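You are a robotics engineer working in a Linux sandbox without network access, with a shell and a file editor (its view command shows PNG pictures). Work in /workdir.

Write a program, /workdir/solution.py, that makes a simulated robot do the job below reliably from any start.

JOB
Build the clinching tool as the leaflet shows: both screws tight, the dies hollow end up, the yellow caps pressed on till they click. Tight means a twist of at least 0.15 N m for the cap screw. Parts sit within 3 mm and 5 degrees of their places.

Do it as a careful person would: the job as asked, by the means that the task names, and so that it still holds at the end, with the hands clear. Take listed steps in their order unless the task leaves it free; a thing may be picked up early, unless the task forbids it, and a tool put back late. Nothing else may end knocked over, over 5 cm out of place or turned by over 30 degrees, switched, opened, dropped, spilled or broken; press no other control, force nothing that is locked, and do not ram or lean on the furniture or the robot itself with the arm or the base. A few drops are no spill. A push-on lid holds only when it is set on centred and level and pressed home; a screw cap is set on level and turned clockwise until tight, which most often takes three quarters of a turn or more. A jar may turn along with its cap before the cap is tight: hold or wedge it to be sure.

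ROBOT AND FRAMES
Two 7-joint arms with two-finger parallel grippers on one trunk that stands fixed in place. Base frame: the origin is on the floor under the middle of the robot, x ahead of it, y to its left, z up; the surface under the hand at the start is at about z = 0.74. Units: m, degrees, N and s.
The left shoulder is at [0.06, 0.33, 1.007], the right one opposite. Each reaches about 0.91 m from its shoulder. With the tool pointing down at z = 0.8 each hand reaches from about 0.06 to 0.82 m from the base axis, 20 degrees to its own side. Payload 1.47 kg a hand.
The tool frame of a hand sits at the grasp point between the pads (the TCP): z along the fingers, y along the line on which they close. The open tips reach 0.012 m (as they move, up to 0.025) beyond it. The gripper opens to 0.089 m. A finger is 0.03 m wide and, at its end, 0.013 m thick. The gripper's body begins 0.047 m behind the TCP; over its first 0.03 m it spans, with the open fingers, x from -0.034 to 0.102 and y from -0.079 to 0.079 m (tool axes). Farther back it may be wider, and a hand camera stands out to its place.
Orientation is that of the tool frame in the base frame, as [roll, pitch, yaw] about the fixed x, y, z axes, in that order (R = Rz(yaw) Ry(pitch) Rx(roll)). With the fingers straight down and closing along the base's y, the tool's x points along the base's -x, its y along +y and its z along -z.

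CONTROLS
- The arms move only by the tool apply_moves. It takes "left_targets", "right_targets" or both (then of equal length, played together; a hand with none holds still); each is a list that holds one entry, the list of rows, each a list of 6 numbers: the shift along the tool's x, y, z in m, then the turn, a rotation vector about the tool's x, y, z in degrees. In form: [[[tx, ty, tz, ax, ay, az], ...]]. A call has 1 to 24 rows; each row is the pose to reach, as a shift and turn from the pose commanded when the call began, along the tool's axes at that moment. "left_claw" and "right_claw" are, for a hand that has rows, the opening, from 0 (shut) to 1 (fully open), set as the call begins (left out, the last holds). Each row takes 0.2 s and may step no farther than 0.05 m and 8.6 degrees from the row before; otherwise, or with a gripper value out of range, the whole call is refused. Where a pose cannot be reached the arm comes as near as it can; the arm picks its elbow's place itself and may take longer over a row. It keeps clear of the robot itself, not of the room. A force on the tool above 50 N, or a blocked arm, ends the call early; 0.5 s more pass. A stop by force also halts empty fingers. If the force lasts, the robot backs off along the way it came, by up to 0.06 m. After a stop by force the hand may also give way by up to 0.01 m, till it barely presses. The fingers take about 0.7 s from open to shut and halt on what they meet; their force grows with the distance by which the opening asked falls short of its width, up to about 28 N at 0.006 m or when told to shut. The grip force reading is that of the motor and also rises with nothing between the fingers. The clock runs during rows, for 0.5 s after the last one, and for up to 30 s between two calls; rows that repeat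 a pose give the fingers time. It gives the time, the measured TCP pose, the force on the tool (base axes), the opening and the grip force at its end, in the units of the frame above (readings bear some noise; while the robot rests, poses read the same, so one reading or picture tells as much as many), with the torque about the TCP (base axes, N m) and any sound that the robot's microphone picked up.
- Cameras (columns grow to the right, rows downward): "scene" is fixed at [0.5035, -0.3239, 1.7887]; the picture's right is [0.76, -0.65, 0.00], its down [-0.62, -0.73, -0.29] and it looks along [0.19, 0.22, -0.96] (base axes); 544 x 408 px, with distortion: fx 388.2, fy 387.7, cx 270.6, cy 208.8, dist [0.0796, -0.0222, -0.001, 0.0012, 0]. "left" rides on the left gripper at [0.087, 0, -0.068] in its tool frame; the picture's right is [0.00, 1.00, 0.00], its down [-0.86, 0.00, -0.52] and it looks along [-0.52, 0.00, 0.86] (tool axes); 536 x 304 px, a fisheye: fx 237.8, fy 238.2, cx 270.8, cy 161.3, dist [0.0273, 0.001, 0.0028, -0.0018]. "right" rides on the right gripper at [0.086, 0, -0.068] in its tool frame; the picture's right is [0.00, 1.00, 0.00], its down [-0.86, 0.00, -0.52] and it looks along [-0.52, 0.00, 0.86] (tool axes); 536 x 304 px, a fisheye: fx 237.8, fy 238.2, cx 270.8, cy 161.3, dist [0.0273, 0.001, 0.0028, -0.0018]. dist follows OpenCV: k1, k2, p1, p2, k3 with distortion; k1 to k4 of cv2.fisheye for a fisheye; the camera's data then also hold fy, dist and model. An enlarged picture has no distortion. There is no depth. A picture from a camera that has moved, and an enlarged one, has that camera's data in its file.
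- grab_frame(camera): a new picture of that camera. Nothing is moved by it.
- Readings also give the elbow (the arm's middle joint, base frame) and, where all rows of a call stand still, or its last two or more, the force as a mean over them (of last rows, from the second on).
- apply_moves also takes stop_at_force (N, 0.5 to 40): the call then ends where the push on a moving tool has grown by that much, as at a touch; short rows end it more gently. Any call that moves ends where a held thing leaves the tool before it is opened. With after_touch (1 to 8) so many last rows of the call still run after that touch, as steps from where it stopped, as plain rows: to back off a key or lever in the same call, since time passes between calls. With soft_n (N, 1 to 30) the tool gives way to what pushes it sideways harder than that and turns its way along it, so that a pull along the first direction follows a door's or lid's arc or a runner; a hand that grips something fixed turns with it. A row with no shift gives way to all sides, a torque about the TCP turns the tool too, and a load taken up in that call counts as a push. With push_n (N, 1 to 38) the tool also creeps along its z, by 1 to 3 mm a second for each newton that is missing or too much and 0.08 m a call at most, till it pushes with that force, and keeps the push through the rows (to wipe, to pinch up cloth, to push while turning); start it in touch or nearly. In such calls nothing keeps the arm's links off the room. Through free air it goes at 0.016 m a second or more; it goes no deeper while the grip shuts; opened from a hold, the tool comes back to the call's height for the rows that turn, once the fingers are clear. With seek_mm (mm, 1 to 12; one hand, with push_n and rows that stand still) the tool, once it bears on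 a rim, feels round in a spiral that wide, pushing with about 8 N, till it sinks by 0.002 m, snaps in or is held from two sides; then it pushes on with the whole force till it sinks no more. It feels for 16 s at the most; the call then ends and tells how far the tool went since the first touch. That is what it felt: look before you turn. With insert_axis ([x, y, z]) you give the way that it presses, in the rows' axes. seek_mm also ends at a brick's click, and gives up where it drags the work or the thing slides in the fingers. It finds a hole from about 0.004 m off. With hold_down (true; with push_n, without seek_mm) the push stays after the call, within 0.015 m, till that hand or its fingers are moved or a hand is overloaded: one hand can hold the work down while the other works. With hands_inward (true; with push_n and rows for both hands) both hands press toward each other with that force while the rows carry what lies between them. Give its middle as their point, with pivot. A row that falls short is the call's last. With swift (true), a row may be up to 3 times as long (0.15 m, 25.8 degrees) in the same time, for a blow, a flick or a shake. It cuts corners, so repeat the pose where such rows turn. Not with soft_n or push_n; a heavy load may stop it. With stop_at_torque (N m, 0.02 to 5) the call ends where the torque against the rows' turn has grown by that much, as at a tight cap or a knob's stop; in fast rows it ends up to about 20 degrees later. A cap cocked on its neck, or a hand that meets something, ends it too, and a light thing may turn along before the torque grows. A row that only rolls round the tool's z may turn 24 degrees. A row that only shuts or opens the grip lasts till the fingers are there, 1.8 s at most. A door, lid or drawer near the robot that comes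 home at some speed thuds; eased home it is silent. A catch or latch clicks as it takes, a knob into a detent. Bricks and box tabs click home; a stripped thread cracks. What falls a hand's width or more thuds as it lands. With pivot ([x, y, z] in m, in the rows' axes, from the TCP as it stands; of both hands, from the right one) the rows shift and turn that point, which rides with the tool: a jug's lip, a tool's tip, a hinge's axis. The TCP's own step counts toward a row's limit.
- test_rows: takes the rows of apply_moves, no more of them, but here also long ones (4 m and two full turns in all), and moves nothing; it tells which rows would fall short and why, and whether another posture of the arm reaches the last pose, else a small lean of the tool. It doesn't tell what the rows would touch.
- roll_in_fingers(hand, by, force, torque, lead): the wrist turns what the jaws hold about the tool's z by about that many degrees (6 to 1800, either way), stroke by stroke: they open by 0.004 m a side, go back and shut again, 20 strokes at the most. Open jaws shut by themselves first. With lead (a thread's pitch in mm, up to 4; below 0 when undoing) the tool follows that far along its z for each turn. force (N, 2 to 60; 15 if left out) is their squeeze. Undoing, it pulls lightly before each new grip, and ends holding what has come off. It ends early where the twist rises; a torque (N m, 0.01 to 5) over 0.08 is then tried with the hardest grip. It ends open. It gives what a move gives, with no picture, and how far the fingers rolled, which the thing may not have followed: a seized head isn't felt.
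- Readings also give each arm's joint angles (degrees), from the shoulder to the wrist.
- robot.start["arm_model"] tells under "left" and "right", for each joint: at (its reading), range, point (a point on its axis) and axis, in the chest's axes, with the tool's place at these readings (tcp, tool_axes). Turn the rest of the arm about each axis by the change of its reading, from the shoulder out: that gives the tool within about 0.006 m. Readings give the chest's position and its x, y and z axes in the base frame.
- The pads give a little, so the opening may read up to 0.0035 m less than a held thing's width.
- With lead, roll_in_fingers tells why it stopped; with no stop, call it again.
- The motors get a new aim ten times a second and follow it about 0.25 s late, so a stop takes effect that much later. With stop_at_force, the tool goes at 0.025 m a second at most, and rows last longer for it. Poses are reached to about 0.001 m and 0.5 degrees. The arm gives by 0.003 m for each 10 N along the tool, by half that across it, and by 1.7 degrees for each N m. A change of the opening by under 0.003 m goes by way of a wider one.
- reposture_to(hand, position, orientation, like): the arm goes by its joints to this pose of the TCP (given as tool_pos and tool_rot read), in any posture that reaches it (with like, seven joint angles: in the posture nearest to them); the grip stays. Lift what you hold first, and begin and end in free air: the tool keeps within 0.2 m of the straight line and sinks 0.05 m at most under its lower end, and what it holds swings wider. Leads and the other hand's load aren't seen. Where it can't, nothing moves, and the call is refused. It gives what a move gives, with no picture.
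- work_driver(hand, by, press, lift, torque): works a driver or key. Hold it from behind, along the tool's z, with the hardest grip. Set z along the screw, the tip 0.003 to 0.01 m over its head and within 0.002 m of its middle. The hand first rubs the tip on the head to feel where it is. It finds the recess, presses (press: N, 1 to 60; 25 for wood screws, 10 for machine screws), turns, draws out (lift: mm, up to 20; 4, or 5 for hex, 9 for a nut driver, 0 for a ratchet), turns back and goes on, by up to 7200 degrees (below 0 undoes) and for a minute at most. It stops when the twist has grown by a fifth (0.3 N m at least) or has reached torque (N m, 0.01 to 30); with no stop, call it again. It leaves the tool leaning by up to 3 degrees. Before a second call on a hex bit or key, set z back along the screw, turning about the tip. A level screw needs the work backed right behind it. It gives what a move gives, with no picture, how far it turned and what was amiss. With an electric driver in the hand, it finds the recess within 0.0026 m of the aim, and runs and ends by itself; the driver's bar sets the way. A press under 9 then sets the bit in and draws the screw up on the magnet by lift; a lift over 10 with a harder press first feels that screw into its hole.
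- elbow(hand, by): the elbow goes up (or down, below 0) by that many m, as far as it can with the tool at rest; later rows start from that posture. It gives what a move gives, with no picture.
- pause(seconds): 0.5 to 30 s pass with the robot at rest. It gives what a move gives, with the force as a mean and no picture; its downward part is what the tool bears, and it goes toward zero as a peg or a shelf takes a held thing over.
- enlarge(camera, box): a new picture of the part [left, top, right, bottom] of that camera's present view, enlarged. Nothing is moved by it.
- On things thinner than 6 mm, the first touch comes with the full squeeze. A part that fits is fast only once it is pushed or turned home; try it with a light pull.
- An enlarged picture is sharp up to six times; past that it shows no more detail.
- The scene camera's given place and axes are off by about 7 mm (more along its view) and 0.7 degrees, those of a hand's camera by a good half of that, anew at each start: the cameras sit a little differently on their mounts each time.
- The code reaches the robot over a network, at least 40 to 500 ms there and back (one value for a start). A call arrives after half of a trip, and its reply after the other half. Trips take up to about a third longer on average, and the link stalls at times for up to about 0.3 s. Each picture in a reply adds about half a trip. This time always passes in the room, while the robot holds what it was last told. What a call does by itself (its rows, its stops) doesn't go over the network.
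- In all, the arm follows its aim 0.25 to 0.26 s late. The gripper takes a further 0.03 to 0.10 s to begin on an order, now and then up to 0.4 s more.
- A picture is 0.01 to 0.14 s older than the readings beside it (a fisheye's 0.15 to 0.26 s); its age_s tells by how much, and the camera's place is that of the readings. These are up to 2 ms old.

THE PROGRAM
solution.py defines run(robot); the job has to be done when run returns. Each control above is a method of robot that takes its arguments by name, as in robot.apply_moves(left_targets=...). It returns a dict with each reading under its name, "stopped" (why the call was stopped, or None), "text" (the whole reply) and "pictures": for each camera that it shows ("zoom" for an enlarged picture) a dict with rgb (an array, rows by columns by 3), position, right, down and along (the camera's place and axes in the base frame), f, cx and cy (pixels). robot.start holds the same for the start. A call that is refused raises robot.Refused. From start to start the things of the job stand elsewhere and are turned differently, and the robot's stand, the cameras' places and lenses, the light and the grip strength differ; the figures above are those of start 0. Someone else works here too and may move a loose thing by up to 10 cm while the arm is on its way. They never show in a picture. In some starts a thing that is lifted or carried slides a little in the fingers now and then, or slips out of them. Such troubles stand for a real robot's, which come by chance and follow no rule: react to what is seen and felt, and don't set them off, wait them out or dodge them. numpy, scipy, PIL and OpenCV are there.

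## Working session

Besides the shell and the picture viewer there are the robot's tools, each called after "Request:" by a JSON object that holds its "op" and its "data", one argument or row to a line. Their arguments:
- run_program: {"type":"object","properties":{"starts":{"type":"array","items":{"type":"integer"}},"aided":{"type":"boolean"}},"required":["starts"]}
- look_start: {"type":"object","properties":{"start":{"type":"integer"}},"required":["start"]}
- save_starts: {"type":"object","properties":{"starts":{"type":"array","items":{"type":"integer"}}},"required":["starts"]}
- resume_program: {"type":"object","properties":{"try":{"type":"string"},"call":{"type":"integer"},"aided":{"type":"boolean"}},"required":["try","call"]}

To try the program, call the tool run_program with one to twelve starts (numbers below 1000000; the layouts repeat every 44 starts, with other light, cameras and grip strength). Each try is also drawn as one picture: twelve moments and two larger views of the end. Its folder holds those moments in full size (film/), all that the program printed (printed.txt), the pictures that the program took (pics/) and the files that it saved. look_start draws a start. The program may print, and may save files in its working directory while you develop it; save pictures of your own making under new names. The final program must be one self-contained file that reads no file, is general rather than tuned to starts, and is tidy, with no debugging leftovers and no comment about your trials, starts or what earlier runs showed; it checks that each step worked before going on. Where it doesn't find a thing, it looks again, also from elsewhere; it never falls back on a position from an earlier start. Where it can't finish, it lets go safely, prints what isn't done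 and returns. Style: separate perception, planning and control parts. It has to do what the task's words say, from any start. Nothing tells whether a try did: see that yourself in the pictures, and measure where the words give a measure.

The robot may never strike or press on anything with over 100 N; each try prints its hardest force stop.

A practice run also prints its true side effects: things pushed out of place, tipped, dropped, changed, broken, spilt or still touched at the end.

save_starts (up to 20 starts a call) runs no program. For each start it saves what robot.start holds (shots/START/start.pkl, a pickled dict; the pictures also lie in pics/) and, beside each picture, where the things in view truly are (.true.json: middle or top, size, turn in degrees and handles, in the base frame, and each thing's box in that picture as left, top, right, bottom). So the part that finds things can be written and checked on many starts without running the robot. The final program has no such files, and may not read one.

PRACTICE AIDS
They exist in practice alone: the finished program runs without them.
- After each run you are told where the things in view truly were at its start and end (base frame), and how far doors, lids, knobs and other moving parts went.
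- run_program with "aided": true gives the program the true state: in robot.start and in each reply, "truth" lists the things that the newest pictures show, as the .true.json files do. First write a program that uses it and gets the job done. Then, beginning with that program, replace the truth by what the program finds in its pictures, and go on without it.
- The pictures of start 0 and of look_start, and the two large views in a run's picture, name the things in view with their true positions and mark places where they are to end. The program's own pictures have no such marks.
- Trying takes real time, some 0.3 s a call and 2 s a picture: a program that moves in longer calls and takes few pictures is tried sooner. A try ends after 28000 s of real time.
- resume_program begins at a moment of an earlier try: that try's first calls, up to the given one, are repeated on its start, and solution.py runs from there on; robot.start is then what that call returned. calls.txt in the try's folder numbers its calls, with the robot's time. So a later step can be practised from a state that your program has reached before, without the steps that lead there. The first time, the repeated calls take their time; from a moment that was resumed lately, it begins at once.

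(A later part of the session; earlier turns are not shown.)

```bash
cd /workdir; cat src/c_*.py
```

```text
# ======================================================================================
# Perception: fits the models' edges to the pictures of the hand cameras
# ======================================================================================

TABLE_TINT = np.array([0.856, 1.0, 0.882], np.float32)      # the bench's green under white light
POSSIBLE, LIKELY, SURE = 0.28, 0.36, 0.64                   # qualities of a fit


def grown(mask, by):
    return cv2.dilate(np.uint8(mask), np.ones((2 * by + 1,) * 2, np.uint8)) > 0


def closed(mask, by):
    return ~grown(~grown(mask, by), by)


class Camera:
    """What has been learnt about one hand's camera."""

    def __init__(self):
        self.mount = frame()        # its true pose, seen from its stated one
        self.balance = None         # gains that take out its colour cast


class View:
    """An enlarged picture, with the pose and opening of the hand that took it."""

    def __init__(self, picture, camera, tool, gap):
        self.camera, self.tool = camera, tool
        self.focal, self.middle = picture["f"], np.array([picture["cx"], picture["cy"]])
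        left, _, right = np.linalg.svd(np.stack([picture[k] for k in ("right", "down", "along")], 1))
        self.stated = frame(mapped(tool, CAMERA_PLACE), left @ right)
        self.fingers = Thing(gripper_in_view(round(gap, 3)), tool)
        self.image = cv2.GaussianBlur(np.asarray(picture["rgb"], np.float32), (0, 0), 0.8)
        self.size = np.array(self.image.shape[1::-1])
        self._fields = {}
        if camera.balance is None:
            camera.balance = TABLE_TINT / self._table_colour()

    @property
    def pose(self):
        return self.stated @ self.camera.mount

    def project(self, points):
        seen = mapped(inverse(self.pose), points)
        return seen[..., :2] / np.maximum(seen[..., 2:], 1e-3) * self.focal + self.middle

    def contains(self, pixels, margin=3):
        return np.all((pixels >= margin) & (pixels < self.size - 1 - margin), -1)

    def at(self, layer, pixels):
        index = np.clip(pixels + 0.5, 0, self.size - 1).astype(np.int32)
        return layer[index[..., 1], index[..., 0]]

    def on_plane(self, pixels, height):
        rays = np.c_[(pixels - self.middle) / self.focal, np.ones(len(pixels))] @ axes(self.pose).T
        return origin(self.pose) + rays * (height - self.pose[2, 3]) / np.minimum(rays[:, 2:], -1e-3)

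    def footprint(self, height):
        """What a coarse grid of pixels shows of a level."""
        return self.on_plane(np.indices((40, 30)).reshape(2, -1).T * self.size / [39, 29], height)

    def _table_colour(self):
        x, y = np.meshgrid(np.arange(0.45, 0.85, 0.01), np.arange(-0.45, 0.45, 0.01))
        pixels = self.project(np.c_[x.ravel(), y.ravel(), np.full(x.size, TABLE_HEIGHT)])
        colours = self.at(self.image, pixels[self.contains(pixels)]) + 1
        green = colours[:, 1] / (colours[:, 0] + colours[:, 2])
        colour = np.median(colours[green > np.median(green)], 0)
        return colour / colour[1]

    @cached_property
    def labels(self):
        """The colour class of every pixel."""
        red, green, blue = cv2.split(np.log(self.image * self.camera.balance + 6))
        warm, cool = red - green, blue - green
        labels = np.full(warm.shape, GREY, np.uint8)
        labels[(warm < -0.065) & (cool < -0.045)] = TABLE
        labels[(warm > 0) & (warm - cool > 0.085)] = BEIGE
        labels[(cool < -0.45) & (warm > -0.15)] = YELLOW
        labels[(cool > 0.18) & (cool - warm > 0.35)] = BLUE
        labels[(warm > 0.6) & (cool > -0.5)] = RED
        return labels

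    @cached_property
    def edges(self):
        """Thin edges: how sure each is, and the cosine and sine of twice its normal's angle."""
        shade = np.sqrt(self.image + 10) * 20
        dx, dy = (cv2.Sobel(shade, cv2.CV_32F, *order, scale=1 / 8) for order in ((1, 0), (0, 1)))
        cosine, sine = np.mean(dx * dx - dy * dy, 2), np.mean(2 * dx * dy, 2)
        power = np.hypot(cosine, sine) + 1e-6
        normal = np.arctan2(sine, cosine) / 2
        rows, columns = np.indices(power.shape, np.float32)
        beside = [cv2.remap(power, columns + s * np.cos(normal), rows + s * np.sin(normal), cv2.INTER_LINEAR)
                  for s in both(1)]
        floor = max(2.0, 5 * np.sqrt(np.median(power)))
        sure = np.where((power > np.maximum(*beside)) & (power > floor ** 2 / 4), power / (power + floor ** 2), 0)
        return np.dstack([sure, sure * cosine / power, sure * sine / power]).astype(np.float32)

    def field(self, blur):
        """The edges' directions, smeared so that a near miss still scores."""
        if blur not in self._fields:
            self._fields[blur] = cv2.GaussianBlur(self.edges[..., 1:], (0, 0), blur) * np.float32(2.3 * blur)
        return self._fields[blur]

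    def silhouette(self, things, grow=0, above=0.0):
        """The pixels covered by those solids of some things that reach above a height."""
        mask = np.zeros(self.image.shape[:2], np.uint8)
        for thing in things:
            for hull in (mapped(thing.pose, solid.hull) for solid in thing.kind.shape.solids):
                if hull[:, 2].max() > above:
                    corners = np.clip(self.project(hull), -20000, 20000)
                    cv2.fillConvexPoly(mask, cv2.convexHull(np.round(corners).astype(np.int32)), 1)
        return grown(mask, grow)

    def drawing(self, things, grow):
        """The pixels near the visible edges of some things."""
        mask = np.zeros(self.image.shape[:2], np.uint8)
        for thing in things:
            points, pixels, normals = self.outline(thing, [])
            dash = 0.6 * thing.kind.shape.spacing * self.focal / np.linalg.norm(points - origin(self.pose), axis=1, keepdims=True)
            along = dash * normals[:, ::-1] * [-1, 1]
            cv2.polylines(mask, np.round(np.stack([pixels - along, pixels + along], 1)).astype(np.int32), False, 1)
        return grown(mask, grow)

    def beyond(self, outline):
        """The pixels that look past the bench."""
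        pixels = np.indices(self.size[::-1] // 4)[::-1].reshape(2, -1).T * 4
        coarse = inside(outline, self.on_plane(pixels, TABLE_HEIGHT)).reshape(self.size[::-1] // 4) < 0.005
        return cv2.resize(np.uint8(coarse), self.size.tolist()) > 0

    def sees(self, points, things):
        """Which points are in the picture and hidden neither by the things nor by the fingers."""
        seen = self.contains(self.project(points))
        eye, middle = origin(self.pose), points.mean(0)
        spread = np.linalg.norm(points - middle, axis=1).max()
        for thing in [self.fingers, *things]:
            along = np.clip((thing.centre - middle) @ (eye - middle) / np.sum((eye - middle) ** 2), 0, 1)
            if np.linalg.norm(thing.centre - middle - along * (eye - middle)) < thing.kind.shape.radius + spread:
                back = inverse(thing.pose)
                seen[seen] = ~thing.kind.shape.hides(mapped(back, points[seen]), mapped(back, eye))
        return seen

    def outline(self, thing, others):
        """The visible edge points of a thing, their pixels, and the edges' normals there."""
        eye = mapped(inverse(thing.pose), origin(self.pose))
        points, directions, facing = thing.kind.shape.outline(eye[None])
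        points, directions = mapped(thing.pose, points[0]), directions @ axes(thing.pose).T
        keep = facing[0] & (np.abs(angle(directions, points - origin(self.pose)) - 90) < 75)
        if keep.any():
            keep[keep] = self.sees(points[keep], [thing, *others])
        pixels = self.project(points[keep])
        along = unit(self.project(points[keep] + 1e-4 * directions[keep]) - pixels)
        return points[keep], pixels, along[:, ::-1] * [-1, 1]

    def nearest_edges(self, pixels, normals, reach):
        """How far along each normal the likeliest edge lies, and how sure that edge is."""
        steps = np.arange(-reach - 1, reach + 1.1, 0.5)
        lines = pixels[:, None] + steps[:, None] * normals[:, None]
        along = normals[:, None, ::-1] * [-1, 1]
        profile = sum(cv2.remap(self.image, (lines + k * along).astype(np.float32), None, cv2.INTER_LINEAR,
                                borderMode=cv2.BORDER_REPLICATE) for k in (-1.5, 0, 1.5)) / 3
        slope = np.linalg.norm(profile[:, 2:] - profile[:, :-2], axis=2)
        before, here, after, steps = slope[:, :-2], slope[:, 1:-1], slope[:, 2:], steps[2:-2]
        merit = ((here >= before) & (here > after)) * np.sqrt(here) * np.exp(-0.5 * (steps / (0.8 * reach)) ** 2)
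        best = np.arange(len(pixels)), merit.argmax(1)
        bend = np.minimum(before[best] - 2 * here[best] + after[best], -1e-6)
        offsets = steps[best[1]] + np.clip(0.25 * (before[best] - after[best]) / bend, -0.5, 0.5)
        return offsets, (merit[best] > 0) * here[best] ** 2 / (here[best] ** 2 + 3.5 ** 2)


def rough_scores(kind, poses, views, blur, samples=60):
    """How well each of many poses matches the pictures' edges, with nothing taken as hidden."""
    every = max(1, (len(kind.shape.creases) + len(kind.shape.flanks)) // samples) | 1
    total, count = np.zeros(len(poses)), np.zeros(len(poses))
    centres = mapped(poses, kind.shape.centre)
    for view in views:
        margin = -0.5 * kind.shape.radius * view.focal / np.linalg.norm(centres.mean(0) - origin(view.pose))
        within = np.flatnonzero(view.contains(view.project(centres), margin))
        for chunk in np.array_split(within, len(within) // 1000 + 1):
            local = inverse(view.pose) @ poses[chunk]
            points, directions, facing = kind.shape.outline(origin(inverse(local)), every)
            points, directions = mapped(local, points), directions @ axes(local).swapaxes(1, 2)
            flat = points[..., :2] / np.maximum(points[..., 2:], 1e-3)
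            dx, dy = np.moveaxis(directions[..., :2] - flat * directions[..., 2:], -1, 0)
            pixels = flat * view.focal + view.middle
            facing &= view.contains(pixels)
            cosine, sine = np.moveaxis(view.at(view.field(blur), pixels), -1, 0)
            agree = (cosine * (dy * dy - dx * dx) - sine * 2 * dx * dy) / (dx * dx + dy * dy + 0.02)
            total[chunk] += np.sum(np.minimum(agree, 1) * facing, 1)
            count[chunk] += facing.sum(1)
    return total / (count + 0.2 * samples)


def climb(thing, views, spread, count, blurs):
    """Moves a thing to the best of random nearby poses, in ever smaller steps."""
    chance = np.random.default_rng(0)
    for step, blur in enumerate(blurs):
        twists = chance.normal(size=(count, 6)) * spread * 0.6 ** step
        twists[0] = 0
        poses = twisted(thing.pose, twists, thing.centre)
        thing.pose = poses[np.argmax(rough_scores(thing.kind, poses, views, blur, 100))]


def refine(thing, views, others, spread, reaches, about=None):
    """Fits a thing's pose to the edges. It is expected within the spread (three shifts and three turns, along
    the axes of a frame and about its origin) of where it was. Returns the information that the edges hold on it."""
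    about = frame(thing.centre) if about is None else about
    weight = np.kron(np.eye(2), axes(about)) / np.asarray(spread)
    # One more unknown for each picture: with its bevels, a loose part may look a little larger or smaller.
    prior = block_diag(weight @ weight.T, np.eye(len(views)) / (0.001 if thing.kind.holds else 1e-7) ** 2)
    moved, information = np.zeros(len(prior)), np.zeros_like(prior)
    for reach in reaches:
        slopes, offsets, sure, pivot = [], [], [], origin(about) + moved[:3]
        for view, own in zip(views, np.eye(len(views))):
            points, pixels, normals = view.outline(thing, others)
            if len(points):
                seen = mapped(inverse(view.pose), points)
                pull = np.c_[normals, -np.sum(normals * seen[:, :2], 1) / seen[:, 2]] * view.focal / seen[:, 2:]
                pull = pull @ axes(view.pose).T
                growth = np.sum(pull * (points - thing.centre), 1) / thing.kind.shape.radius
                slopes.append(np.c_[pull, np.radians(np.cross(points - pivot, pull)), np.outer(growth, own)])
                for found, values in zip((offsets, sure), view.nearest_edges(pixels, normals, reach)):
                    found.append(values)
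        if not slopes:
            break
        slopes, offsets, sure = map(np.concatenate, (slopes, offsets, sure))
        step = np.zeros(len(prior))
        for scale in np.array([3, 2, 1, 1, 1]) * max(0.35, reach / 6):
            trust = sure / (1 + ((offsets - slopes @ step) / scale) ** 2)
            information = slopes.T @ (slopes * trust[:, None])
            step = np.linalg.solve(information + prior, slopes.T @ (trust * offsets) - prior @ moved)
        thing.pose = twisted(thing.pose, step[:6], pivot)
        moved[:6] += step[:6]
    return information[:6, :6]


def support(thing, views, others):
    """From 0 to 1, how well the pictures bear a thing out; and the share of its edges that they show."""
    shape, found, tinted = thing.kind.shape, [], []
    colours = thing.kind.colours[:1 if thing.kind.holds else None]
    for view in views:
        points, pixels, normals = view.outline(thing, others)
        if len(points):
            slack = max(1.0, 0.0004 * view.focal / np.linalg.norm(thing.centre - origin(view.pose)))
            doubled = np.stack([normals[:, 0] ** 2 - normals[:, 1] ** 2, 2 * normals[:, 0] * normals[:, 1]], 1)
            near = view.at(view.edges, pixels[:, None] + np.linspace(-slack, slack, 5)[:, None] * normals[:, None])
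            agree = np.sum(near[..., 1:] * doubled[:, None], -1)
            found.extend(np.max(np.where(agree > 0.6 * near[..., 0], near[..., 0], 0), 1))
            skin = mapped(thing.pose, shape.skin[:, 0])
            skin = skin[angle(shape.skin[:, 1] @ axes(thing.pose).T, origin(view.pose) - skin) < 70]
            labels = view.at(view.labels, view.project(skin[view.sees(skin, [thing, *others])]))
            # Bare steel mirrors the bench.
            tinted.extend(np.isin(labels, colours) + 0.4 * (labels == TABLE) * (GREY in colours))
    shown = len(found) / len(shape.creases)
    if shown < 0.12 or not tinted:
        return 0.0, 0.0
    return float(np.mean(found) * min(1, np.mean(tinted) / 0.55)), shown


def quality(thing, views, others):
    return support(thing, views, others)[0]


def possibility(thing, others):
    """1 for a pose in the open, down to 0 for one that is sunk in the bench or in other things."""
    skin = mapped(thing.pose, thing.kind.shape.skin[:, 0])
    sunk = skin[:, 2] < TABLE_HEIGHT - 0.002
    for other in others:
        if np.linalg.norm(other.centre - thing.centre) < other.kind.shape.radius + thing.kind.shape.radius:
            sunk |= other.kind.shape.encloses(mapped(inverse(other.pose), skin), 0.0015)
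    return np.clip(1.1 - 4 * sunk.mean(), 0, 1)


def evidence(thing, views, others):
< truncated lines 275-293 >
...h and known things round it, less if it is part of something else."""
    strange = []
    for view in views:
        width = int(0.012 * view.focal / np.linalg.norm(thing.centre - origin(view.pose)))
        halo = view.silhouette([thing], width + 2) & ~view.silhouette([thing, view.fingers, *others], 2 + width // 4)
        strange.extend(view.labels[halo] != TABLE)
    return 1 - max(np.sum(strange) / (len(strange) + 50) - 0.12, 0) / 0.6


def table_outline(views):
    """The corners of the bench top, in the plan."""
    x, y = np.meshgrid(np.arange(0.1, 1.4, 0.01), np.arange(-1, 1, 0.01))
    grid = np.dstack([x, y, np.full(x.shape, TABLE_HEIGHT)])
    green = np.zeros(x.shape, np.uint8)
    for view in views:
        pixels = view.project(grid)
        solid = cv2.morphologyEx(np.uint8(view.labels == TABLE), cv2.MORPH_OPEN, np.ones((7, 7), np.uint8))
        green |= view.at(solid, pixels) & view.contains(pixels)
    _, patches, sizes, _ = cv2.connectedComponentsWithStats(green)
    largest = 1 + np.argmax(sizes[1:, cv2.CC_STAT_AREA])
    return cv2.convexHull(cv2.boxPoints(cv2.minAreaRect(grid[patches == largest, :2].astype(np.float32))))[:, 0].astype(float)


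def inside(outline, points):
    """How far within a convex outline the points lie, in the plan."""
    inward = unit(np.roll(outline, -1, 0) - outline)[:, ::-1] * [-1, 1]
    return np.min(points[..., :2] @ inward.T - np.sum(outline * inward, 1), -1)


def resting(kind, roll, yaws, level):
    """Poses of a thing that lies on a level surface, with its middle over the frame's origin."""
    poses = turn("z", yaws) @ turn("x", roll)
    lift = level - mapped(turn("x", roll), kind.shape.hull)[:, 2].min()
    return shifted(poses, lift * UP - mapped(poses, kind.shape.centre) * [1, 1, 0])


class Clues:
    """The pixels that may show one more thing of a kind, on a level or at any height.
    Those behind which it may hide, and those beyond the bench, say nothing."""

    def __init__(self, kind, views, known, outline, level=np.inf):
        self.views, self.layers = views, []
        self.doubt = 0.1 if level < np.inf else 0.6         # counts like so many pictures against
        for view in views:
            plain = [thing for thing in known if thing.kind.deck and view.contains(view.project(thing.centre), -400)]
            alike = view.silhouette([thing for thing in plain if thing.kind.colours[0] in kind.colours], 3)
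            hidden = view.silhouette(plain, 3, level + 0.005) | view.silhouette([view.fingers, *set(known) - set(plain)], 3)
            likely = np.isin(view.labels, kind.colours) & ~alike
            strange = grown(view.edges[..., 0] > 0.7, 1) & ~view.drawing(plain, 3)
            if GREY in kind.colours:
                likely |= strange
            if kind.holds:      # in front of what has its colour, only edges give it away
                width = int(kind.holds[0].width / 2 * view.focal / (view.pose[2, 3] - TABLE_HEIGHT))
                likely |= alike & closed(strange, width)
                hidden |= view.beyond(outline)
            self.layers.append(np.where(hidden, np.nan, closed(likely, 2)).astype(np.float32))

    def agreement(self, spots, offsets):
        """For each spot and each set of offsets from it, the share of those points that the clues bear out."""
        votes, voters = np.zeros((2, len(spots), offsets.shape[-3]))
        for view, layer in zip(self.views, self.layers):
            within = view.contains(view.project(spots), -20)
            pixels = view.project(spots[within, None, None] + (offsets if offsets.ndim == 3 else offsets[within]))
            vote = np.where(view.contains(pixels), view.at(layer, pixels), np.nan)
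            votes[within] += np.nansum(vote, -1)
            voters[within] += np.isfinite(vote).sum(-1)
        return votes / (voters + self.doubt * offsets.shape[-2])

    def spots(self, height, pitch, where, least):
        """The points of a level grid on which most of the pictures agree."""
        spots = np.concatenate([view.on_plane(np.argwhere(layer == 1)[:, ::-1], height)
                                for view, layer in zip(self.views, self.layers)])
        cells = np.unique(np.round(spots[:, :2] / pitch) @ [1, 1j])
        spots = np.c_[cells.real * pitch, cells.imag * pitch, np.full(len(cells), height)]
        spots = spots[where(spots)]
        return spots[self.agreement(spots, np.zeros((1, 1, 3)))[:, 0] > least]


def guesses_at_rest(kind, clues, where, level):
    """Sets of poses at rest on a surface, at which the top of a thing of a kind would cover the clues."""
    shape = kind.shape
    pitch = np.clip(shape.radius / 22, 0.002, 0.014)
    for roll in kind.rolls:
        span = 360 if roll % 180 else kind.period or 1
        stances = resting(kind, roll, np.arange(0, span, np.degrees(2 * pitch / shape.radius)), level)
        sky = axes(stances[0]).T @ UP
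        tops = shape.skin[(shape.skin[:, 1] @ sky > 0.5) & ~shape.hides(shape.skin[:, 0], 1000 * sky), 0]
        tops = mapped(stances, tops[np.linspace(0, len(tops) - 1, 13).astype(int)])
        anchors = tops[:, np.argmin(np.linalg.norm(tops[0, :, :2], axis=1))]
        spots = clues.spots(anchors[0, 2], pitch, where, 0.6)
        spots = spots[::len(spots) * len(stances) // 150000 + 1]
        hull = mapped(stances[0], shape.hull)
        compass = mapped(turn("z", np.arange(0, 360, 45)), [1, 0, 0])
        beside = compass * (np.max(hull @ compass.T, 0)[:, None] + 0.012) + hull[:, 2].mean() * UP
        cover = clues.agreement(spots, tops - anchors[:, None]).ravel()
        margin = clues.agreement(spots, mapped(stances @ inverse(stances[0]), beside) - anchors[:, None]).ravel()
        best = np.argsort(0.5 * margin - cover)[:4000]
        spot, stance = np.divmod(best[cover[best] > 0.45], len(stances))
        if len(spot):
            yield shifted(stances[stance], spots[spot] - anchors[stance])


def guesses_anyhow(kind, clues, where):
    """Sets of poses of any slant and height at which a thing of a kind would fill the clues, bred from random ones."""
    shape, chance = kind.shape, np.random.default_rng(0)
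    pitch = np.clip(shape.radius / 10, 0.003, 0.008)
    spots = np.concatenate([clues.spots(TABLE_HEIGHT + rise, pitch, where, 0.63) for rise in np.arange(0.005, 0.125, pitch)])
    if not len(spots):
        return
    skin = shape.skin[chance.choice(len(shape.skin), 24, replace=False)]
    body, halo = skin[:, 0] - 0.002 * skin[:, 1], skin[:, 0] + 0.01 * skin[:, 1]
    poses = frame(chance.choice(spots, 15000), Rotation.random(15000, chance).as_matrix()) @ frame(-chance.choice(body, 15000))
    for spread in 1, 0.6, 0.35, 0.2:
        centres = mapped(poses, shape.centre)
        samples = np.stack([mapped(poses, body), mapped(poses, halo)], 1)
        merit = clues.agreement(centres, samples - centres[:, None, None]) @ [1, -0.5]
        merit -= 100 * np.maximum(TABLE_HEIGHT - samples[:, 0, :, 2].min(1), 0)
        best = np.argsort(-merit)[:2000]
        merit = merit[best] + rough_scores(kind, poses[best], clues.views, 5)
        parents = poses[best[peaks(merit, mapped(poses[best], shape.hull[[0, -1]]).reshape(-1, 6), spread * shape.radius / 4, 60)]]
        poses = np.repeat(parents, 100, 0)
        twists = chance.normal(size=(len(poses), 6)) * spread * np.repeat([0.002 + shape.radius / 12, 12], 3)
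        centres = mapped(poses, shape.centre)
        poses = shifted(frame(axes=rotation(twists[:, 3:]) @ axes(poses)) @ frame(-shape.centre), centres + twists[:, :3])
    yield poses


def peaks(scores, places, apart, count):
    """The indices of the best scores whose places are some way apart."""
    scores, chosen = scores.copy(), []
    while len(chosen) < count and scores.max() > -np.inf:
        chosen.append(np.argmax(scores))
        scores[np.linalg.norm(places - places[chosen[-1]], axis=1) < apart] = -np.inf
    return chosen


def rested(thing, level):
    """The pose nearest to a thing's own in which it lies still on a level surface."""
    up, rolls = axes(thing.pose).T @ UP, np.radians(thing.kind.rolls)
    side = unit(up * [not thing.kind.period, 1, 0] + [0, 1e-6, 0])
    ups = np.outer(np.sin(rolls), side) + np.outer(np.cos(rolls), UP)
    pose = twisted(thing.pose, np.r_[0, 0, 0, swing(axes(thing.pose) @ ups[np.argmax(ups @ up)], UP)], thing.centre)
    return shifted(pose, (level - mapped(pose, thing.kind.shape.hull)[:, 2].min()) * UP)


def end_for_end(thing):
    return Thing(thing.kind, thing.pose @ frame(2 * thing.kind.shape.centre) @ turn("x", 180))


def faced(thing, views, others):
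    """A die or a cap, or the same end for end if the pictures of its ends show the hollow in the other one."""
    def net(thing):
        score, shown = support(thing, views, others)
        return (score - 0.45) * shown

    views = [view for view in views if abs(z_axis(thing.pose) @ unit(origin(view.pose) - thing.centre)) > 0.55]
    return end_for_end(thing) if thing.kind in (DIE, CAP) and net(end_for_end(thing)) > net(thing) + 0.04 else thing


def slide(thing, views, others, level):
    """A copy of a thing, laid on a surface and fitted there."""
    thing = Thing(thing.kind, rested(thing, level))
    reach = max(0.002, thing.kind.shape.radius / 30)
    climb(thing, views, [reach, reach, 0, 0, 0, np.degrees(reach / thing.kind.shape.radius)], 120, (5, 3, 1.5))
    refine(thing, views, others, [0.005, 0.005, 1e-5, 0.001, 0.001, 10], (3, 2, 2))
    return faced(thing, views, others)


def loosen(thing, views, others):
    """A copy of a thing, fitted with its height and its slant left free."""
    radius, results = thing.kind.shape.radius, []
    sway = min(10, np.degrees(0.012 / radius))
    for reach, blurs in (0.4, (1.5, 1.5, 1.5)), (1, (5, 5, 3, 3, 1.5)):
        free = Thing(thing.kind, thing.pose)
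        climb(free, views, reach * np.array([0.002, 0.002, 0.001 + radius / 20, sway, sway, 3]), 300, blurs)
        refine(free, views, others, [0.005, 0.005, 0.003, sway, sway, 10], (3, 2, 2))
        results.append((evidence(free, views, others), free))
    return faced(ranked(results)[0][1], views, others)


def settle(thing, views, others, level):
    """The best fit near a rough pose: at rest on the surface, the other way round, or leaning on something."""
    merit = partial(evidence, views=views, others=others)
    best = slide(thing, views, others, level)
    if thing.kind in (SCREW, PILLAR):
        best = max(best, slide(end_for_end(best), views, others, level), key=merit)
    if thing.kind.holds and len(views) > 1:
        free = loosen(thing if merit(thing) > 0.8 * merit(best) else best, views, others)
        if merit(free) > 1.1 * merit(best):
            return free
    return best


def showing(views, thing):
    near = [view for view in views if view.contains(view.project(thing.centre), -40)]
    return near[::len(near) // 7 + 1]


def rated(thing, views, known):
    """How credible a thing is that has just been found, and the thing."""
    near = showing(views, thing)
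    score, shown = support(thing, near, known)
    if thing.kind.holds:
        score *= min(1, shown / 0.5) * isolation(thing, near, known) * possibility(thing, known)
    return score, thing


def shortlist(kind, guesses, views, count):
    """The things, some from each set of poses, that match the edges best."""
    rough = []
    for poses in guesses:
        scores = rough_scores(kind, poses, views, 3 if kind.shape.radius > 0.04 else 1.5)
        rough += [(scores[best], Thing(kind, poses[best]))
                  for best in peaks(scores, mapped(poses, kind.shape.centre), 0.25 * kind.shape.radius, count)]
    rough = ranked(rough)[:count + 2 * len(kind.rolls)]
    return [thing for score, thing in rough if score > max(0.05, 0.4 * rough[0][0])]


def search_at_rest(kind, views, known, outline, where, level):
    """The most credible thing of a kind on a level surface, rated."""
    views = [view for view in views if where(view.footprint(level)).any()]
    if not views:
        return 0.0, None
    guesses = guesses_at_rest(kind, Clues(kind, views, known, outline, level), where, level)
    rough = ranked(rated(slide(thing, showing(views, thing), known, level), views, known)
                   for thing in shortlist(kind, guesses, views, 4))
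    results = [(0.0, None)]
    for _, thing in rough[:4]:
        if results[-1][0] < SURE:
            results.append(rated(settle(thing, showing(views, thing), known, level), views, known))
    return ranked(results)[0]


def search_anyhow(kind, views, known, outline, where):
    """The most credible thing of a kind that leans on others or is stuck in them, rated."""
    rough = shortlist(kind, guesses_anyhow(kind, Clues(kind, views, known, outline), where), views, 6)
    if kind in (SCREW, PILLAR):
        rough += [end_for_end(thing) for thing in rough[:3]]
    return ranked([(0.0, None)] + [rated(loosen(thing, showing(views, thing), known), views, known) for thing in rough])[0]


def ranked(scored):
    return sorted(scored, key=lambda entry: -entry[0])


def calibrate(base, views, others, passes):
    """Finds the base's pose and how each camera truly sits, from views of the base from several places."""
    cameras = list(dict.fromkeys(view.camera for view in views))
    prior = np.diag(np.r_[0.02, 0.02, 0.00002, 0.01, 0.01, 5, np.tile([0.004] * 3 + [0.4] * 3, len(cameras))] ** -2.0)
    for reaches in passes:
        mounts = [np.r_[origin(camera.mount), rotation_vector(axes(camera.mount))] for camera in cameras]
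        normal, target = prior.copy(), -prior @ np.concatenate([np.zeros(6), *mounts])
        for view in views:
            seen = Thing(BASE, base.pose)
            information = refine(seen, [view], others, [0.01, 0.01, 0.01, 1.5, 1.5, 3], reaches)
            if quality(seen, [view], others) < 0.45:
                continue
            offset = np.r_[seen.centre - base.centre, rotation_vector(axes(seen.pose) @ axes(base.pose).T)]
            # A camera that sits otherwise than assumed shows the base moved the opposite way.
            lever = np.radians(np.cross(np.eye(3), base.centre - origin(view.pose))).T
            mounting = np.block([[np.eye(3), lever], [np.zeros((3, 3)), np.eye(3)]]) @ np.kron(np.eye(2), axes(view.pose))
            design = np.zeros((6, len(prior)))
            column = 6 + 6 * cameras.index(view.camera)
            design[:, :6], design[:, column:column + 6] = np.eye(6), -mounting
            jitter = mounting @ np.diag(np.repeat([0.00015, 0.02], 3) ** 2) @ mounting.T
            weight = information @ np.linalg.inv(np.eye(6) + jitter @ information)
            normal += design.T @ weight @ design
            target += design.T @ weight @ offset
        step = np.linalg.solve(normal, target)
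        base.pose = twisted(base.pose, step[:6], base.centre)
        for camera, change in zip(cameras, step[6:].reshape(-1, 6)):
            camera.mount = camera.mount @ frame(change[:3], rotation(change[3:]))
```

```bash
cd /workdir; cat src/d_*.py
```

```text
class Bench:
    """What is known of the things on the bench."""

    def __init__(self, outline, things=()):
        self.outline, self.things = outline, list(things)
        self.vacancy = None         # the seat that is being filled, as the thing that belongs there

    def all(self, kind):
        return [thing for thing in self.things if thing.kind is kind]

    def others(self, *things):
        return [thing for thing in self.things if thing not in things]

    def covers(self, spots):
        return inside(self.outline, spots) > 0.005

    def surfaces(self):
        """The levels on which things can lie, each with a test of which spots it covers."""
        yield TABLE_HEIGHT, self.covers
        for thing in self.things:
            deck = thing.kind.deck
            if deck and deck.half[2] > 0.004 and tilt(thing.pose) < 3:
                back = inverse(thing.pose @ deck.pose)
                yield (mapped(thing.pose, deck.hull)[:, 2].max(),
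                       lambda spots, back=back, half=deck.half: np.all(abs(mapped(back, spots))[..., :2] < half[:2], -1))

    def candidates(self, kind, views, hint):
        """Things of a kind that the pictures may show, rated; the plainer explanations first."""
        if self.vacancy and self.vacancy.kind is kind and (seen := self.find_on_seat(kind, self.vacancy.pose, views)):
            yield quality(seen, views, self.things) - 0.15, seen
        for level, where in self.surfaces():
            yield search_at_rest(kind, views, self.things, self.outline, where, level)
            if not kind.holds:
                return
        if hint:
            score, thing = rated(loosen(hint, views, self.things), views, self.things)
            yield 0.9 * score, thing
        score, thing = search_anyhow(kind, views, self.things, self.outline, self.covers)
        yield 0.85 * score, thing

    def discover(self, kind, views, hint=None):
        """Looks in the pictures for one more thing of a kind, and notes it."""
        best, found = LIKELY, None
        for score, thing in self.candidates(kind, views, hint):
            if score > best:
                best, found = score, thing
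            if best > SURE:
                break
        if found:
            found.doubtful = best < SURE or tilt(found.pose) > 60 or support(found, showing(views, found), self.things)[1] < 1.5
            self.things.append(found)
        return found

    def complete(self, views, kinds=KINDS):
        """Looks in the pictures for all that is missing."""
        for kind in kinds:
            while len(self.all(kind)) < kind.count and self.discover(kind, views):
                pass

    def level_under(self, thing):
        foot = thing.hull[:, 2].min()
        return max([TABLE_HEIGHT] + [level for level, where in self.surfaces() if level < foot + 0.005 and where(thing.centre)])

    def track(self, thing, views):
        """Fits a thing anew where it was. False if the pictures say that it is not there."""
        others, level = self.others(thing), self.level_under(thing)
        if rows_needed(thing.pose, rested(thing, level), 0.0035, 0.5) < 1:
            score, seen = refit(thing, views, others, [rested(thing, level)], [0.003, 0.003, 1e-5, 0.001, 0.001, 5])
        else:
            score, seen = refit(thing, views, others, [thing.pose], [0.001, 0.001, 0.0005, 1, 1, 2])
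        if score < SURE:
            afresh = settle(thing, views, others, level)
            if quality(afresh, views, others) > score + 0.05:
                score, seen = quality(afresh, views, others), afresh
        if score > POSSIBLE:
            thing.pose = faced(seen, views, others).pose
        return score > POSSIBLE

    def find_on_seat(self, kind, seat, views, *ignored):
        """The thing of a kind that is on a seat or stuck over it, if the pictures show one."""
        others, along = self.others(*ignored), 0.003 if kind is BLOCK else 0.0003
        seeds = [shifted(seat, rise * UP) for rise in (0, -0.003, 0.003, 0.006, 0.01, 0.015)]
        score, seen = refit(Thing(kind, seat), views, others, seeds, [along, 0.0003, 0.004, 0.3, 0.3, 1], seat)
        return faced(seen, views, others) if score > LIKELY else None

    def question(self, views):
        """Marks the loose things that the pictures contradict."""
        for thing in self.things:
            score, shown = support(thing, views, self.others(thing))
            thing.doubtful |= thing.loose and shown > 0.5 and score < LIKELY


def fit_in_hand(thing, view, others):
    """Finds where a held thing sits in the fingers, between which it may have slid down or turned."""
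    across, down = view.tool[:3, 1], way_in(view.tool)
    pads = frame(mapped(view.tool, 0.018 * UP), np.stack([np.cross(across, down), across, down], 1))
    slips = [frame((0, 0, slid)) for slid in (0, 0.003, -0.003, 0.006, 0.01, 0.015)]
    slips += [frame((aside, 0, 0)) for aside in (0.003, -0.003, 0.006, -0.006, 0.01, -0.01)]
    slips += [turn("y", pitch) for pitch in (5, -5, 12, -12, 25, -25)]
    seeds = list(pads @ np.array(slips) @ inverse(pads) @ thing.pose)
    if thing.kind.period:
        seeds += list(thing.pose @ turn("z", [5, -5, 12, -12, 21, -21, 30, -30]))
    score, seen = refit(thing, [view], others, seeds, [0.0004, 0.0003, 0.003, 0.3, 2, 0.5], pads)
    if score > POSSIBLE:
        thing.pose = seen.pose
    return score
```

```bash
cd /workdir; cat src/e_*.py
```

```text
# ======================================================================================
# Planning: where a hand can go, how it takes hold of a thing, and from where it looks
# ======================================================================================

JAW_PLAY = 0.006            # between an open pad and the thing
HEADROOM = 0.02
MOST_LEAN, MOST_SPIN = 56, 140


class Relief:
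    """The heights of the bench and its things on a grid. What is above it can be lowered straight to there."""

    CELL, CORNER, SIZE = 0.002, np.array([0.0, -1.0]), np.array([700, 1000])

    def __init__(self, things):
        self.things = things
        self.height = np.full(self.SIZE, TABLE_HEIGHT, np.float32)
        self._widened = {}
        for thing in things:
            low, high = self._cells(thing.hull.min(0) - self.CELL), self._cells(thing.hull.max(0) + self.CELL) + 1
            window = self.height[low[0]:high[0], low[1]:high[1]]
            plan = (np.indices(window.shape).reshape(2, -1).T + low) * self.CELL + self.CORNER
            back = inverse(thing.pose)
            floor, sky = mapped(back, np.c_[plan, np.zeros(len(plan))]), mapped(back, thing.centre + 1000 * UP)
            for solid in thing.kind.shape.solids:
                enter, leave = solid.crossing(floor, sky, -0.0002)
                np.maximum(window, np.where(leave > enter, leave * (1000 + thing.centre[2]), 0).reshape(window.shape), out=window)

    def _cells(self, points):
        return np.clip((points[..., :2] - self.CORNER) / self.CELL + 0.5, 0, self.SIZE - 1).astype(np.int32)

    def lift(self, points, margin):
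        """By how much each set of points must rise to clear all that is within a margin beside it."""
        if margin not in self._widened:
            size = 2 * round(margin / self.CELL) + 1
            self._widened[margin] = cv2.dilate(self.height, cv2.getStructuringElement(cv2.MORPH_ELLIPSE, (size, size)))
        cells = self._cells(points)
        return np.max(self._widened[margin][cells[..., 0], cells[..., 1]] - points[..., 2], -1)

    def free_radius(self, spots):
        cells = self._cells(spots)
        distance = cv2.distanceTransform(np.uint8(self.height < TABLE_HEIGHT + 0.001), cv2.DIST_L2, 5)
        return distance[cells[..., 0], cells[..., 1]] * self.CELL


@lru_cache(maxsize=None)
def probes(width):
    """Points on a gripper that is open for a width: on its pads, on its knuckles and on the rest."""
    gap = min(width + 2 * JAW_PLAY, FULL_GAP)
    boxes = gripper(gap)
    pads = np.concatenate([box.creases(0.004)[:, 0] for box in boxes[:2]])
    pads = pads[pads[:, 2] > fingertip(gap) - 0.025] + (fingertip(width) - fingertip(gap)) * UP
    knuckles, body = (np.concatenate([part(spacing)[:, 0] for box in group for part in (box.creases, box.skin)])
                      for group, spacing in ((boxes[:4], 0.012), (boxes[4:], 0.024)))
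    return pads, knuckles[knuckles[:, 2] < fingertip(gap) - 0.02], body


class Reach:
    """What one arm can reach with its elbow up."""

    def __init__(self, shoulder):
        self.shoulder = shoulder
        self.refused = []           # poses of the tool that the robot said it would fall short of

    def wrist(self, tools):
        """Where the wrist joint is, and how far the hand is spun from pointing its camera outward."""
        along = z_axis(tools)
        back = origin(tools) - 0.247 * along
        outward = unit((back - self.shoulder) * [1, 1, 0])
        outward = unit(outward - along * np.sum(outward * along, -1, keepdims=True))
        return back - 0.076 * outward, heading(np.einsum("...i,...ij->...j", outward, axes(tools)))

    def strain(self, tools, rise=0.0):
        """How awkward poses are, also when raised somewhat; infinite where they are out of reach."""
        wrist, spin = self.wrist(tools)
        lean = angle(z_axis(tools), -UP)
        spans = np.stack([np.linalg.norm(wrist + up * UP - self.shoulder, axis=-1) for up in (0, rise)])
        near, far = spans.min(0), spans.max(0)
        cost = (lean / 30) ** 2 + 0.4 * (spin / 100) ** 2 + (np.maximum(far - 0.59, 0) + np.maximum(0.2 - near, 0)) / 0.04
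        possible = (lean < MOST_LEAN) & (abs(spin) < MOST_SPIN) & (near > 0.115) & (far < 0.634)
        for pose in self.refused:
            alike = np.einsum("...ij,ij->...", axes(tools), axes(pose)) > 1 + 2 * np.cos(np.radians(25))
            possible &= ~alike | (np.linalg.norm(origin(tools) - origin(pose), axis=-1) > 0.1)
        return np.where(possible, cost, np.inf)

    def bulk(self, tools, width):
        """Points on the gripper's body and under the wrist."""
        housing = np.concatenate([0.055 * circle(0.055, 0.025) - 0.03 * UP, 0.03 * circle(0.03, 0.025) - 0.06 * UP])
        return np.concatenate([mapped(tools, probes(width)[2]), self.wrist(tools)[0][..., None, :] + housing], -2)

    def course(self, start, end):
        """Poses on an arc round the shoulder, a row apart, that keep the hand's spin within its range."""
        def polar(tool):
            offset = origin(tool) - self.shoulder
            local = axes(turn("z", -heading(offset)) @ tool)
            lean = swing(-UP, local[:, 2])
            return np.r_[heading(offset), np.hypot(*offset[:2]), tool[2, 3], heading(rotation(-lean) @ local[:, 0]), lean]

        def poses(count):
            values = np.linspace(polar(start), polar(end), count + 1)
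            local = frame(values[:, 1:3] @ [[1, 0, 0], [0, 0, 1]], rotation(values[:, 4:])) @ turn("z", values[:, 3])
            return shifted(turn("z", values[:, 0]) @ local @ turn("x", 180), self.shoulder * [1, 1, 0])

        fine = poses(40)
        return poses(max(1, int(np.ceil(40 * rows_needed(fine[:-1], fine[1:]).max()))))

    def flight(self, relief, start, end, width, load=None):
        """A course that keeps above everything. The load is a cloud of points in the tool's axes."""
        poses = self.course(start, end)
        points = [self.bulk(poses, width)] + [mapped(poses, part) for part in (*probes(width)[:2], load) if part is not None]
        points = np.concatenate(points, 1)
        lifts = relief.lift(points, 0.026)
        for thing in relief.things:
            if thing.loose:     # it may have been moved since it was seen
                near = np.linalg.norm((points - thing.centre)[..., :2], axis=-1) < 0.1 + thing.kind.shape.radius / 2
                lifts = np.maximum(lifts, np.max(np.where(near, thing.hull[:, 2].max() - points[..., 2] - 0.01, -1), 1))
        needed = poses[:, 2, 3] + np.maximum(lifts + HEADROOM, 0)
        poses[:, 2, 3] = np.minimum(np.maximum.accumulate(needed), np.maximum.accumulate(needed[::-1])[::-1])
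        return np.concatenate([poses, end[None]])


def rows_needed(start, end, stride=0.042, sweep=7.6):
    turned = np.linalg.norm(rotation_vector(axes(inverse(start) @ end)), axis=-1)
    return np.maximum(np.linalg.norm(origin(end) - origin(start), axis=-1) / stride, turned / sweep)


SIGHT = unit(np.array([-0.37, 0.0, 0.93]))      # the middle of the camera's view past the open fingers


def viewpoints(reach, relief, start, point, distance, direction=-UP, spin=None):
    """Poses for a look at a point, roughly along a direction, with their costs; the best first."""
    spins, tilts, ranges = (a.ravel() for a in np.meshgrid(np.arange(-120, 121, 20), np.arange(-40, 56, 8), [1, 1.2, 1.45]))
    tools = turn("z", heading(point - reach.shoulder) + spins) @ turn("x", 180) @ turn("y", tilts)
    sight = axes(tools) @ SIGHT
    tools = shifted(tools, point - distance * ranges[:, None] * sight - axes(tools) @ CAMERA_PLACE)
    points = np.concatenate([reach.bulk(tools, FULL_GAP), mapped(tools, probes(FULL_GAP)[0])], 1)
    cost = 0.5 * reach.strain(tools) + angle(sight, direction) / 12 + 4 * (ranges - 1)
    cost += rows_needed(start, tools) / 25 if spin is None else abs(spins - spin) / 25
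    cost[relief.lift(points, 0.026) > -HEADROOM] = np.inf
    return [(cost[i], tools[i]) for i in np.argsort(cost) if np.isfinite(cost[i])]


@dataclass
class Grasps:
    """Ways to hold a kind of thing, one per row."""
    tools: np.ndarray           # the tool's pose in the thing's axes
    widths: np.ndarray
    bearings: np.ndarray        # how long a stretch of it lies well within the pads
    levers: np.ndarray          # from the middle of that stretch to the centre of gravity, in the tool's axes

    def __getitem__(self, index):
        return Grasps(self.tools[index], self.widths[index], self.bearings[index], self.levers[index])


@lru_cache(maxsize=None)
def grasps_of(kind):
    found = []
    cloud = kind.shape.cloud[::len(kind.shape.cloud) // 500 + 1].astype(np.float32)
    for hold in kind.holds:
        tip, length = fingertip(hold.width), hold.top - hold.bottom
        heights = hold.bottom + length * ticks(length, max(0.004, length / 7))
        pitch, height, across, depth = (a.ravel() for a in np.meshgrid(
            np.arange(-170, 181, 10), heights, [-0.011, -0.005, 0, 0.005, 0.011], [0.003, 0.006, 0.0095]))
        tools = frame(np.outer(height, UP)) @ turn("y", pitch) @ turn("x", 180) @ frame(np.c_[-across, 0 * across, depth - tip])
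        line = mapped(inverse(tools), np.outer(hold.bottom + length * ticks(length, 0.001), UP))
        within = np.minimum(PAD_WIDTH / 2 - abs(line[..., 0]), PAD_LENGTH / 2 - abs(line[..., 2] - tip + PAD_LENGTH / 2))
        share = np.clip(within / 0.004, 0, 1)
        bearings = share.mean(1) * length * (2 if hold.flat else 1)
        middles = np.sum(share[..., None] * line, 1) / share.sum(1, keepdims=True)
        for base in hold.frames:
            back = inverse(base @ tools)
            x, y, z = np.moveaxis(mapped(back.astype(np.float32), cloud), -1, 0)
            fouled = ((abs(y) > hold.width / 2 + 0.001) & (abs(x) < PAD_WIDTH / 2 + 0.003) & (z < tip + 0.003)) | (z < -0.038)
            keep = ~fouled.any(1) & (bearings > 0.0024)
            levers = mapped(back, kind.balance * UP) - middles
            found.append([(base @ tools)[keep], np.full(keep.sum(), hold.width), bearings[keep], levers[keep]])
    return Grasps(*map(np.concatenate, zip(*found)))


def twins(kind, pose):
    """The poses in which a thing looks the same and that differ for a hand."""
    if kind.period:
        return pose @ turn("z", np.arange(0, 360, kind.period))
    if abs(z_axis(pose)[2]) > 0.9:
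        return pose @ turn("z", np.arange(0, 360, 30))
    return pose @ turn("z", heading(axes(pose).T @ UP) + np.array([0, 180]))


def grasp_costs(reach, relief, kind, grasps, poses, rise, slack=0.0):
    """The cost of each grasp (rows) on a thing in each of some poses (columns); infinite where it won't do."""
    tools = poses @ grasps.tools[:, None]
    cost = reach.strain(tools, rise)
    torque = kind.weight * abs(np.einsum("gi,gpi->gp", np.cross(grasps.levers, [0, 1, 0]), tools[..., 2, :3]))
    cost += (torque / (6 * grasps.bearings[:, None])) ** 2 + 2 * tools[..., 2, 1] ** 2
    for width in np.unique(grasps.widths):
        pads, knuckles, _ = probes(width)
        live = np.nonzero(np.isfinite(cost) & (grasps.widths == width)[:, None])
        lift = relief.lift(mapped(tools[live].astype(np.float32), pads.astype(np.float32)), 0.002)
        cost[live] += np.where(lift < slack - 0.0012, 400 * np.maximum(lift + 0.004, 0), np.inf)
        live = np.nonzero(np.isfinite(cost) & (grasps.widths == width)[:, None])
        for chunk in zip(*(np.array_split(index, len(index) // 1000 + 1) for index in live)):
            placed = tools[chunk].astype(np.float32)
            fingers, bulk = mapped(placed, knuckles.astype(np.float32)), reach.bulk(placed, width)
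            tight = np.maximum(relief.lift(fingers, 0.004), relief.lift(bulk, 0.012)) > slack - 0.004
            close = np.maximum(relief.lift(fingers, 0.012), relief.lift(bulk, 0.026)) > -0.01
            cost[chunk] += np.where(tight, np.inf, 1.0 * close)
    return cost


def holding_costs(grasps):
    """Firm grasps with the thing on the tool's axis cost least."""
    return 0.012 / np.minimum(grasps.bearings, 0.03) + 25 * abs(origin(inverse(grasps.tools))[:, 0] * z_axis(grasps.tools)[:, 2] ** 8)


def staging_poses(reaches, relief, outline, thing, rolls):
    """Poses on free spots of the bench in which a thing may be set down."""
    x, y = np.meshgrid(np.arange(0.25, 0.9, 0.02), np.arange(-0.7, 0.7, 0.02))
    spots = np.c_[x.ravel(), y.ravel(), np.zeros(x.size)]
    room = np.minimum(relief.free_radius(spots), inside(outline, spots) - 0.02) - thing.kind.shape.radius
    spots, room = spots[room > 0.015], room[room > 0.015]
    if not len(spots):
        return
    distances = np.stack([np.linalg.norm((spots - reach.shoulder)[:, :2], axis=1) for reach in reaches])
    stretch = (np.maximum(abs(distances - 0.5) - 0.08, 0) / 0.07) ** 2
    crowding = 40 * np.maximum(0.1 - room, 0)
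    errand = 2 * np.linalg.norm((spots - thing.centre)[:, :2], axis=1)
    for index in sorted({np.argmin(crowding + stretch.sum(0)), *np.argmin(crowding + errand + stretch, 1)}):
        for roll in rolls:
            yaws = np.arange(0, 360 if roll else thing.kind.period or 1, 45)
            yield from shifted(resting(thing.kind, roll, yaws, TABLE_HEIGHT), spots[index])


@dataclass
class Move:
    """A pick and a place by one arm."""
    cost: float
    arm: int = 0
    grasp: Grasps = None
    pick: np.ndarray = None     # the tool's pose
    goal: np.ndarray = None     # the thing's pose at the end
    seated: bool = False        # the goal is its seat, not a stop on the way


def plan_move(reaches, bench, thing, seat=None, slack=0.0):
    """The next move that takes a thing toward a seat or, without one, out of the way."""
    kind, grasps, relief = thing.kind, grasps_of(thing.kind), Relief(bench.others(thing))

    def end(pose, slack=0.0):
        poses = twins(kind, pose)
        costs = np.stack([grasp_costs(reach, relief, kind, grasps, poses, 0.06, slack) for reach in reaches])
        return costs.min(2), poses[costs.argmin(2)]

    def cheapest(first, last, seated):
        costs = first[0] + last[0] + holding_costs(grasps)
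        best = np.unravel_index(costs.argmin(), costs.shape)
        grasp = grasps[best[1]]
        return Move(costs[best], best[0], grasp, first[1][best] @ grasp.tools, last[1][best], seated)

    here, there = end(thing.pose), None if seat is None else end(seat, slack)
    moves = [cheapest(here, there, True) if there else Move(np.inf)]
    if moves[0].cost > 6 and np.isfinite(here[0]).any():
        for pose in staging_poses(reaches, relief, bench.outline, thing, kind.stages):
            stage = end(pose)
            onward = cheapest(stage, there, True).cost if there else tilt(pose) / 30
            if tilt(pose) < tilt(thing.pose) - 20:
                onward = min(onward, 30 + tilt(pose))
            moves.append(cheapest(here, stage, False))
            moves[-1].cost += onward + 3
    return min(moves, key=lambda move: move.cost)


def find_obstacle(reaches, bench, thing, seat, slack):
    """A loose thing that keeps another from being taken to its seat; the other itself if there is none."""
    def distance(other):
        gaps = np.linalg.norm(other.hull[:, None, :2] - np.r_[thing.hull, [origin(seat)]][:, :2], axis=-1)
        return gaps.min()

    near = sorted((other for other in bench.others(thing) if other.loose and other.kind is not KEY), key=distance)
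    for count, other in enumerate(near[:4], 1):
        if distance(other) > 0.12:
            break
        if np.isfinite(plan_move(reaches, Bench(bench.outline, bench.others(*near[:count])), thing, seat, slack).cost):
            return other
    return thing


def plan_setting_down(reach, bench, thing, grasp, rolls):
    """Poses in which a thing that is held can be set down, the best first."""
    relief = Relief(bench.others(thing))
    poses = [twin for pose in staging_poses([reach], relief, bench.outline, thing, rolls) for twin in twins(thing.kind, pose)]
    costs = grasp_costs(reach, relief, thing.kind, grasp, np.reshape(poses, (-1, 4, 4)), 0.06)[0]
    return [poses[i] for i in np.argsort(costs) if np.isfinite(costs[i])]


def presses_on(thing):
    """Ways to set the shut fingertips on a thing's top, as grasps of no width."""
    cloud = mapped(thing.pose, thing.kind.shape.cloud)
    off_balance = np.linalg.norm((cloud - mapped(thing.pose, thing.kind.balance * UP))[:, :2], axis=1)
    top = cloud[np.argmax(cloud[:, 2] - 0.1 * off_balance)]
    spins, leans = (a.ravel() for a in np.meshgrid(np.arange(0, 360, 15), [-40, -25, -10, 0, 10, 25, 40]))
    edges = np.outer(np.sign(leans), [-0.013, 0, 0]) + fingertip(0) * UP
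    tools = frame(top) @ turn("z", spins) @ turn("x", 180) @ turn("y", leans) @ frame(-edges)
    return Grasps(inverse(thing.pose) @ tools, np.zeros(len(tools)), np.ones(len(tools)), np.zeros((len(tools), 3)))


def plan_drag(reaches, bench, thing):
    """A stroke of the fingertips on a thing's top that draws it to where it is easier to grip."""
    kind, relief, presses = thing.kind, Relief(bench.others(thing)), presses_on(thing)
    cloud, moves = mapped(thing.pose, kind.shape.cloud), [Move(np.inf)]
    for shift in np.concatenate([length * circle(length, 1) for length in (0.02, 0.04, 0.07)]):
        poses = shifted(thing.pose, np.outer(np.linspace(0, 1, 5), shift))
        rubs = relief.lift(mapped(poses, kind.shape.cloud), 0)
        if rubs.max() > max(rubs[0], 0) + 0.002 or inside(bench.outline, cloud + shift).min() < 0.04:
            continue
        costs = np.stack([grasp_costs(reach, relief, kind, presses, poses, 0.04).max(1) for reach in reaches])
        if np.isfinite(costs.min()):
            arm, best = np.unravel_index(costs.argmin(), costs.shape)
            gripping = min(grasp_costs(reach, relief, kind, grasps_of(kind), twins(kind, poses[-1]), 0.06).min()
                           for reach in reaches)
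            crowding = np.mean([relief.lift((cloud + shift)[:, None], margin) > 0.003 for margin in (0.012, 0.026)])
            moves.append(Move(costs.min() + min(gripping, 30) + 10 * crowding, arm, presses[best],
                              thing.pose @ presses.tools[best], poses[-1]))
    return min(moves, key=lambda move: move.cost)


STROKE_STEP = 20


def stroke_costs(reach, relief, grasps, head, least=4):
    """The key's poses round a screw head, clockwise, and the costs (grasp, first pose, length) of strokes."""
    poses = frame(head) @ turn("z", -np.arange(0, 360, STROKE_STEP))
    single = grasp_costs(reach, relief, KEY, grasps, poses, 0.03)
    worst = np.maximum.accumulate(np.stack([np.roll(single, -k, 1) for k in range(13)], -1), -1)
    worst[..., :least] = np.inf
    return poses, worst - 0.15 * np.arange(13)


def plan_key(reaches, bench, key, heads):
    """The arm and the grip on the key's handle with which it can be turned in each of the heads.
    The hand's camera should see the tip past the handle."""
    grasps, relief, poses = grasps_of(KEY), Relief(bench.others(key)), twins(KEY, key.pose)
    grasps = grasps[(grasps.widths == KEY.holds[0].width) & (angle(z_axis(grasps.tools), -UP) < 25)]
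    crossings = [KEY.shape.solids[1].crossing(mapped(grasps.tools, CAMERA_PLACE), height * UP, 0) for height in (0.01, 0.02, 0.03)]
    hidden = [4, 2, 0.5] @ np.array([leave > enter for enter, leave in crossings])
    costs = np.stack([grasp_costs(reach, relief, KEY, grasps, poses, 0.07) + (holding_costs(grasps) + hidden)[:, None]
                      + sum(stroke_costs(reach, relief, grasps, head)[1].min((1, 2)) for head in heads)[:, None]
                      for reach in reaches])
    arm, grasp, twin = np.unravel_index(costs.argmin(), costs.shape)
    return Move(costs.min(), arm, grasps[grasp], poses[twin] @ grasps.tools[grasp], poses[twin], True)


def aligned(thing, goal):
    """The goal, for a round thing spun so that it takes the least turning to get there."""
    if thing.kind.period:
        return goal
    return frame(origin(goal), rotation(swing(z_axis(thing.pose), z_axis(goal))) @ axes(thing.pose))


def aligned_twin(thing, goal):
    """Of a goal and its twin, the one that is turned most like the thing."""
    return min(twins(thing.kind, goal), key=lambda twin: angle(twin[:3, 0], thing.pose[:3, 0]))


def way_in(tool):
    """The direction in which an open hand comes down on a thing: downward, but along the pads."""
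    return unit(tool[:3, 1] * tool[2, 1] - UP)


def stand_off(tool, grasp, relief, headroom=0.025):
    """The pose over a grasp at which the open pads are above the thing and all that is near them."""
    rise = max(relief.lift(mapped(tool, probes(grasp.widths)[0]), 0.014), 0.03) + headroom
    return shifted(tool, -rise * way_in(tool))


def jaw_gap(grasp):
    return grasp.widths + 2 * JAW_PLAY
```

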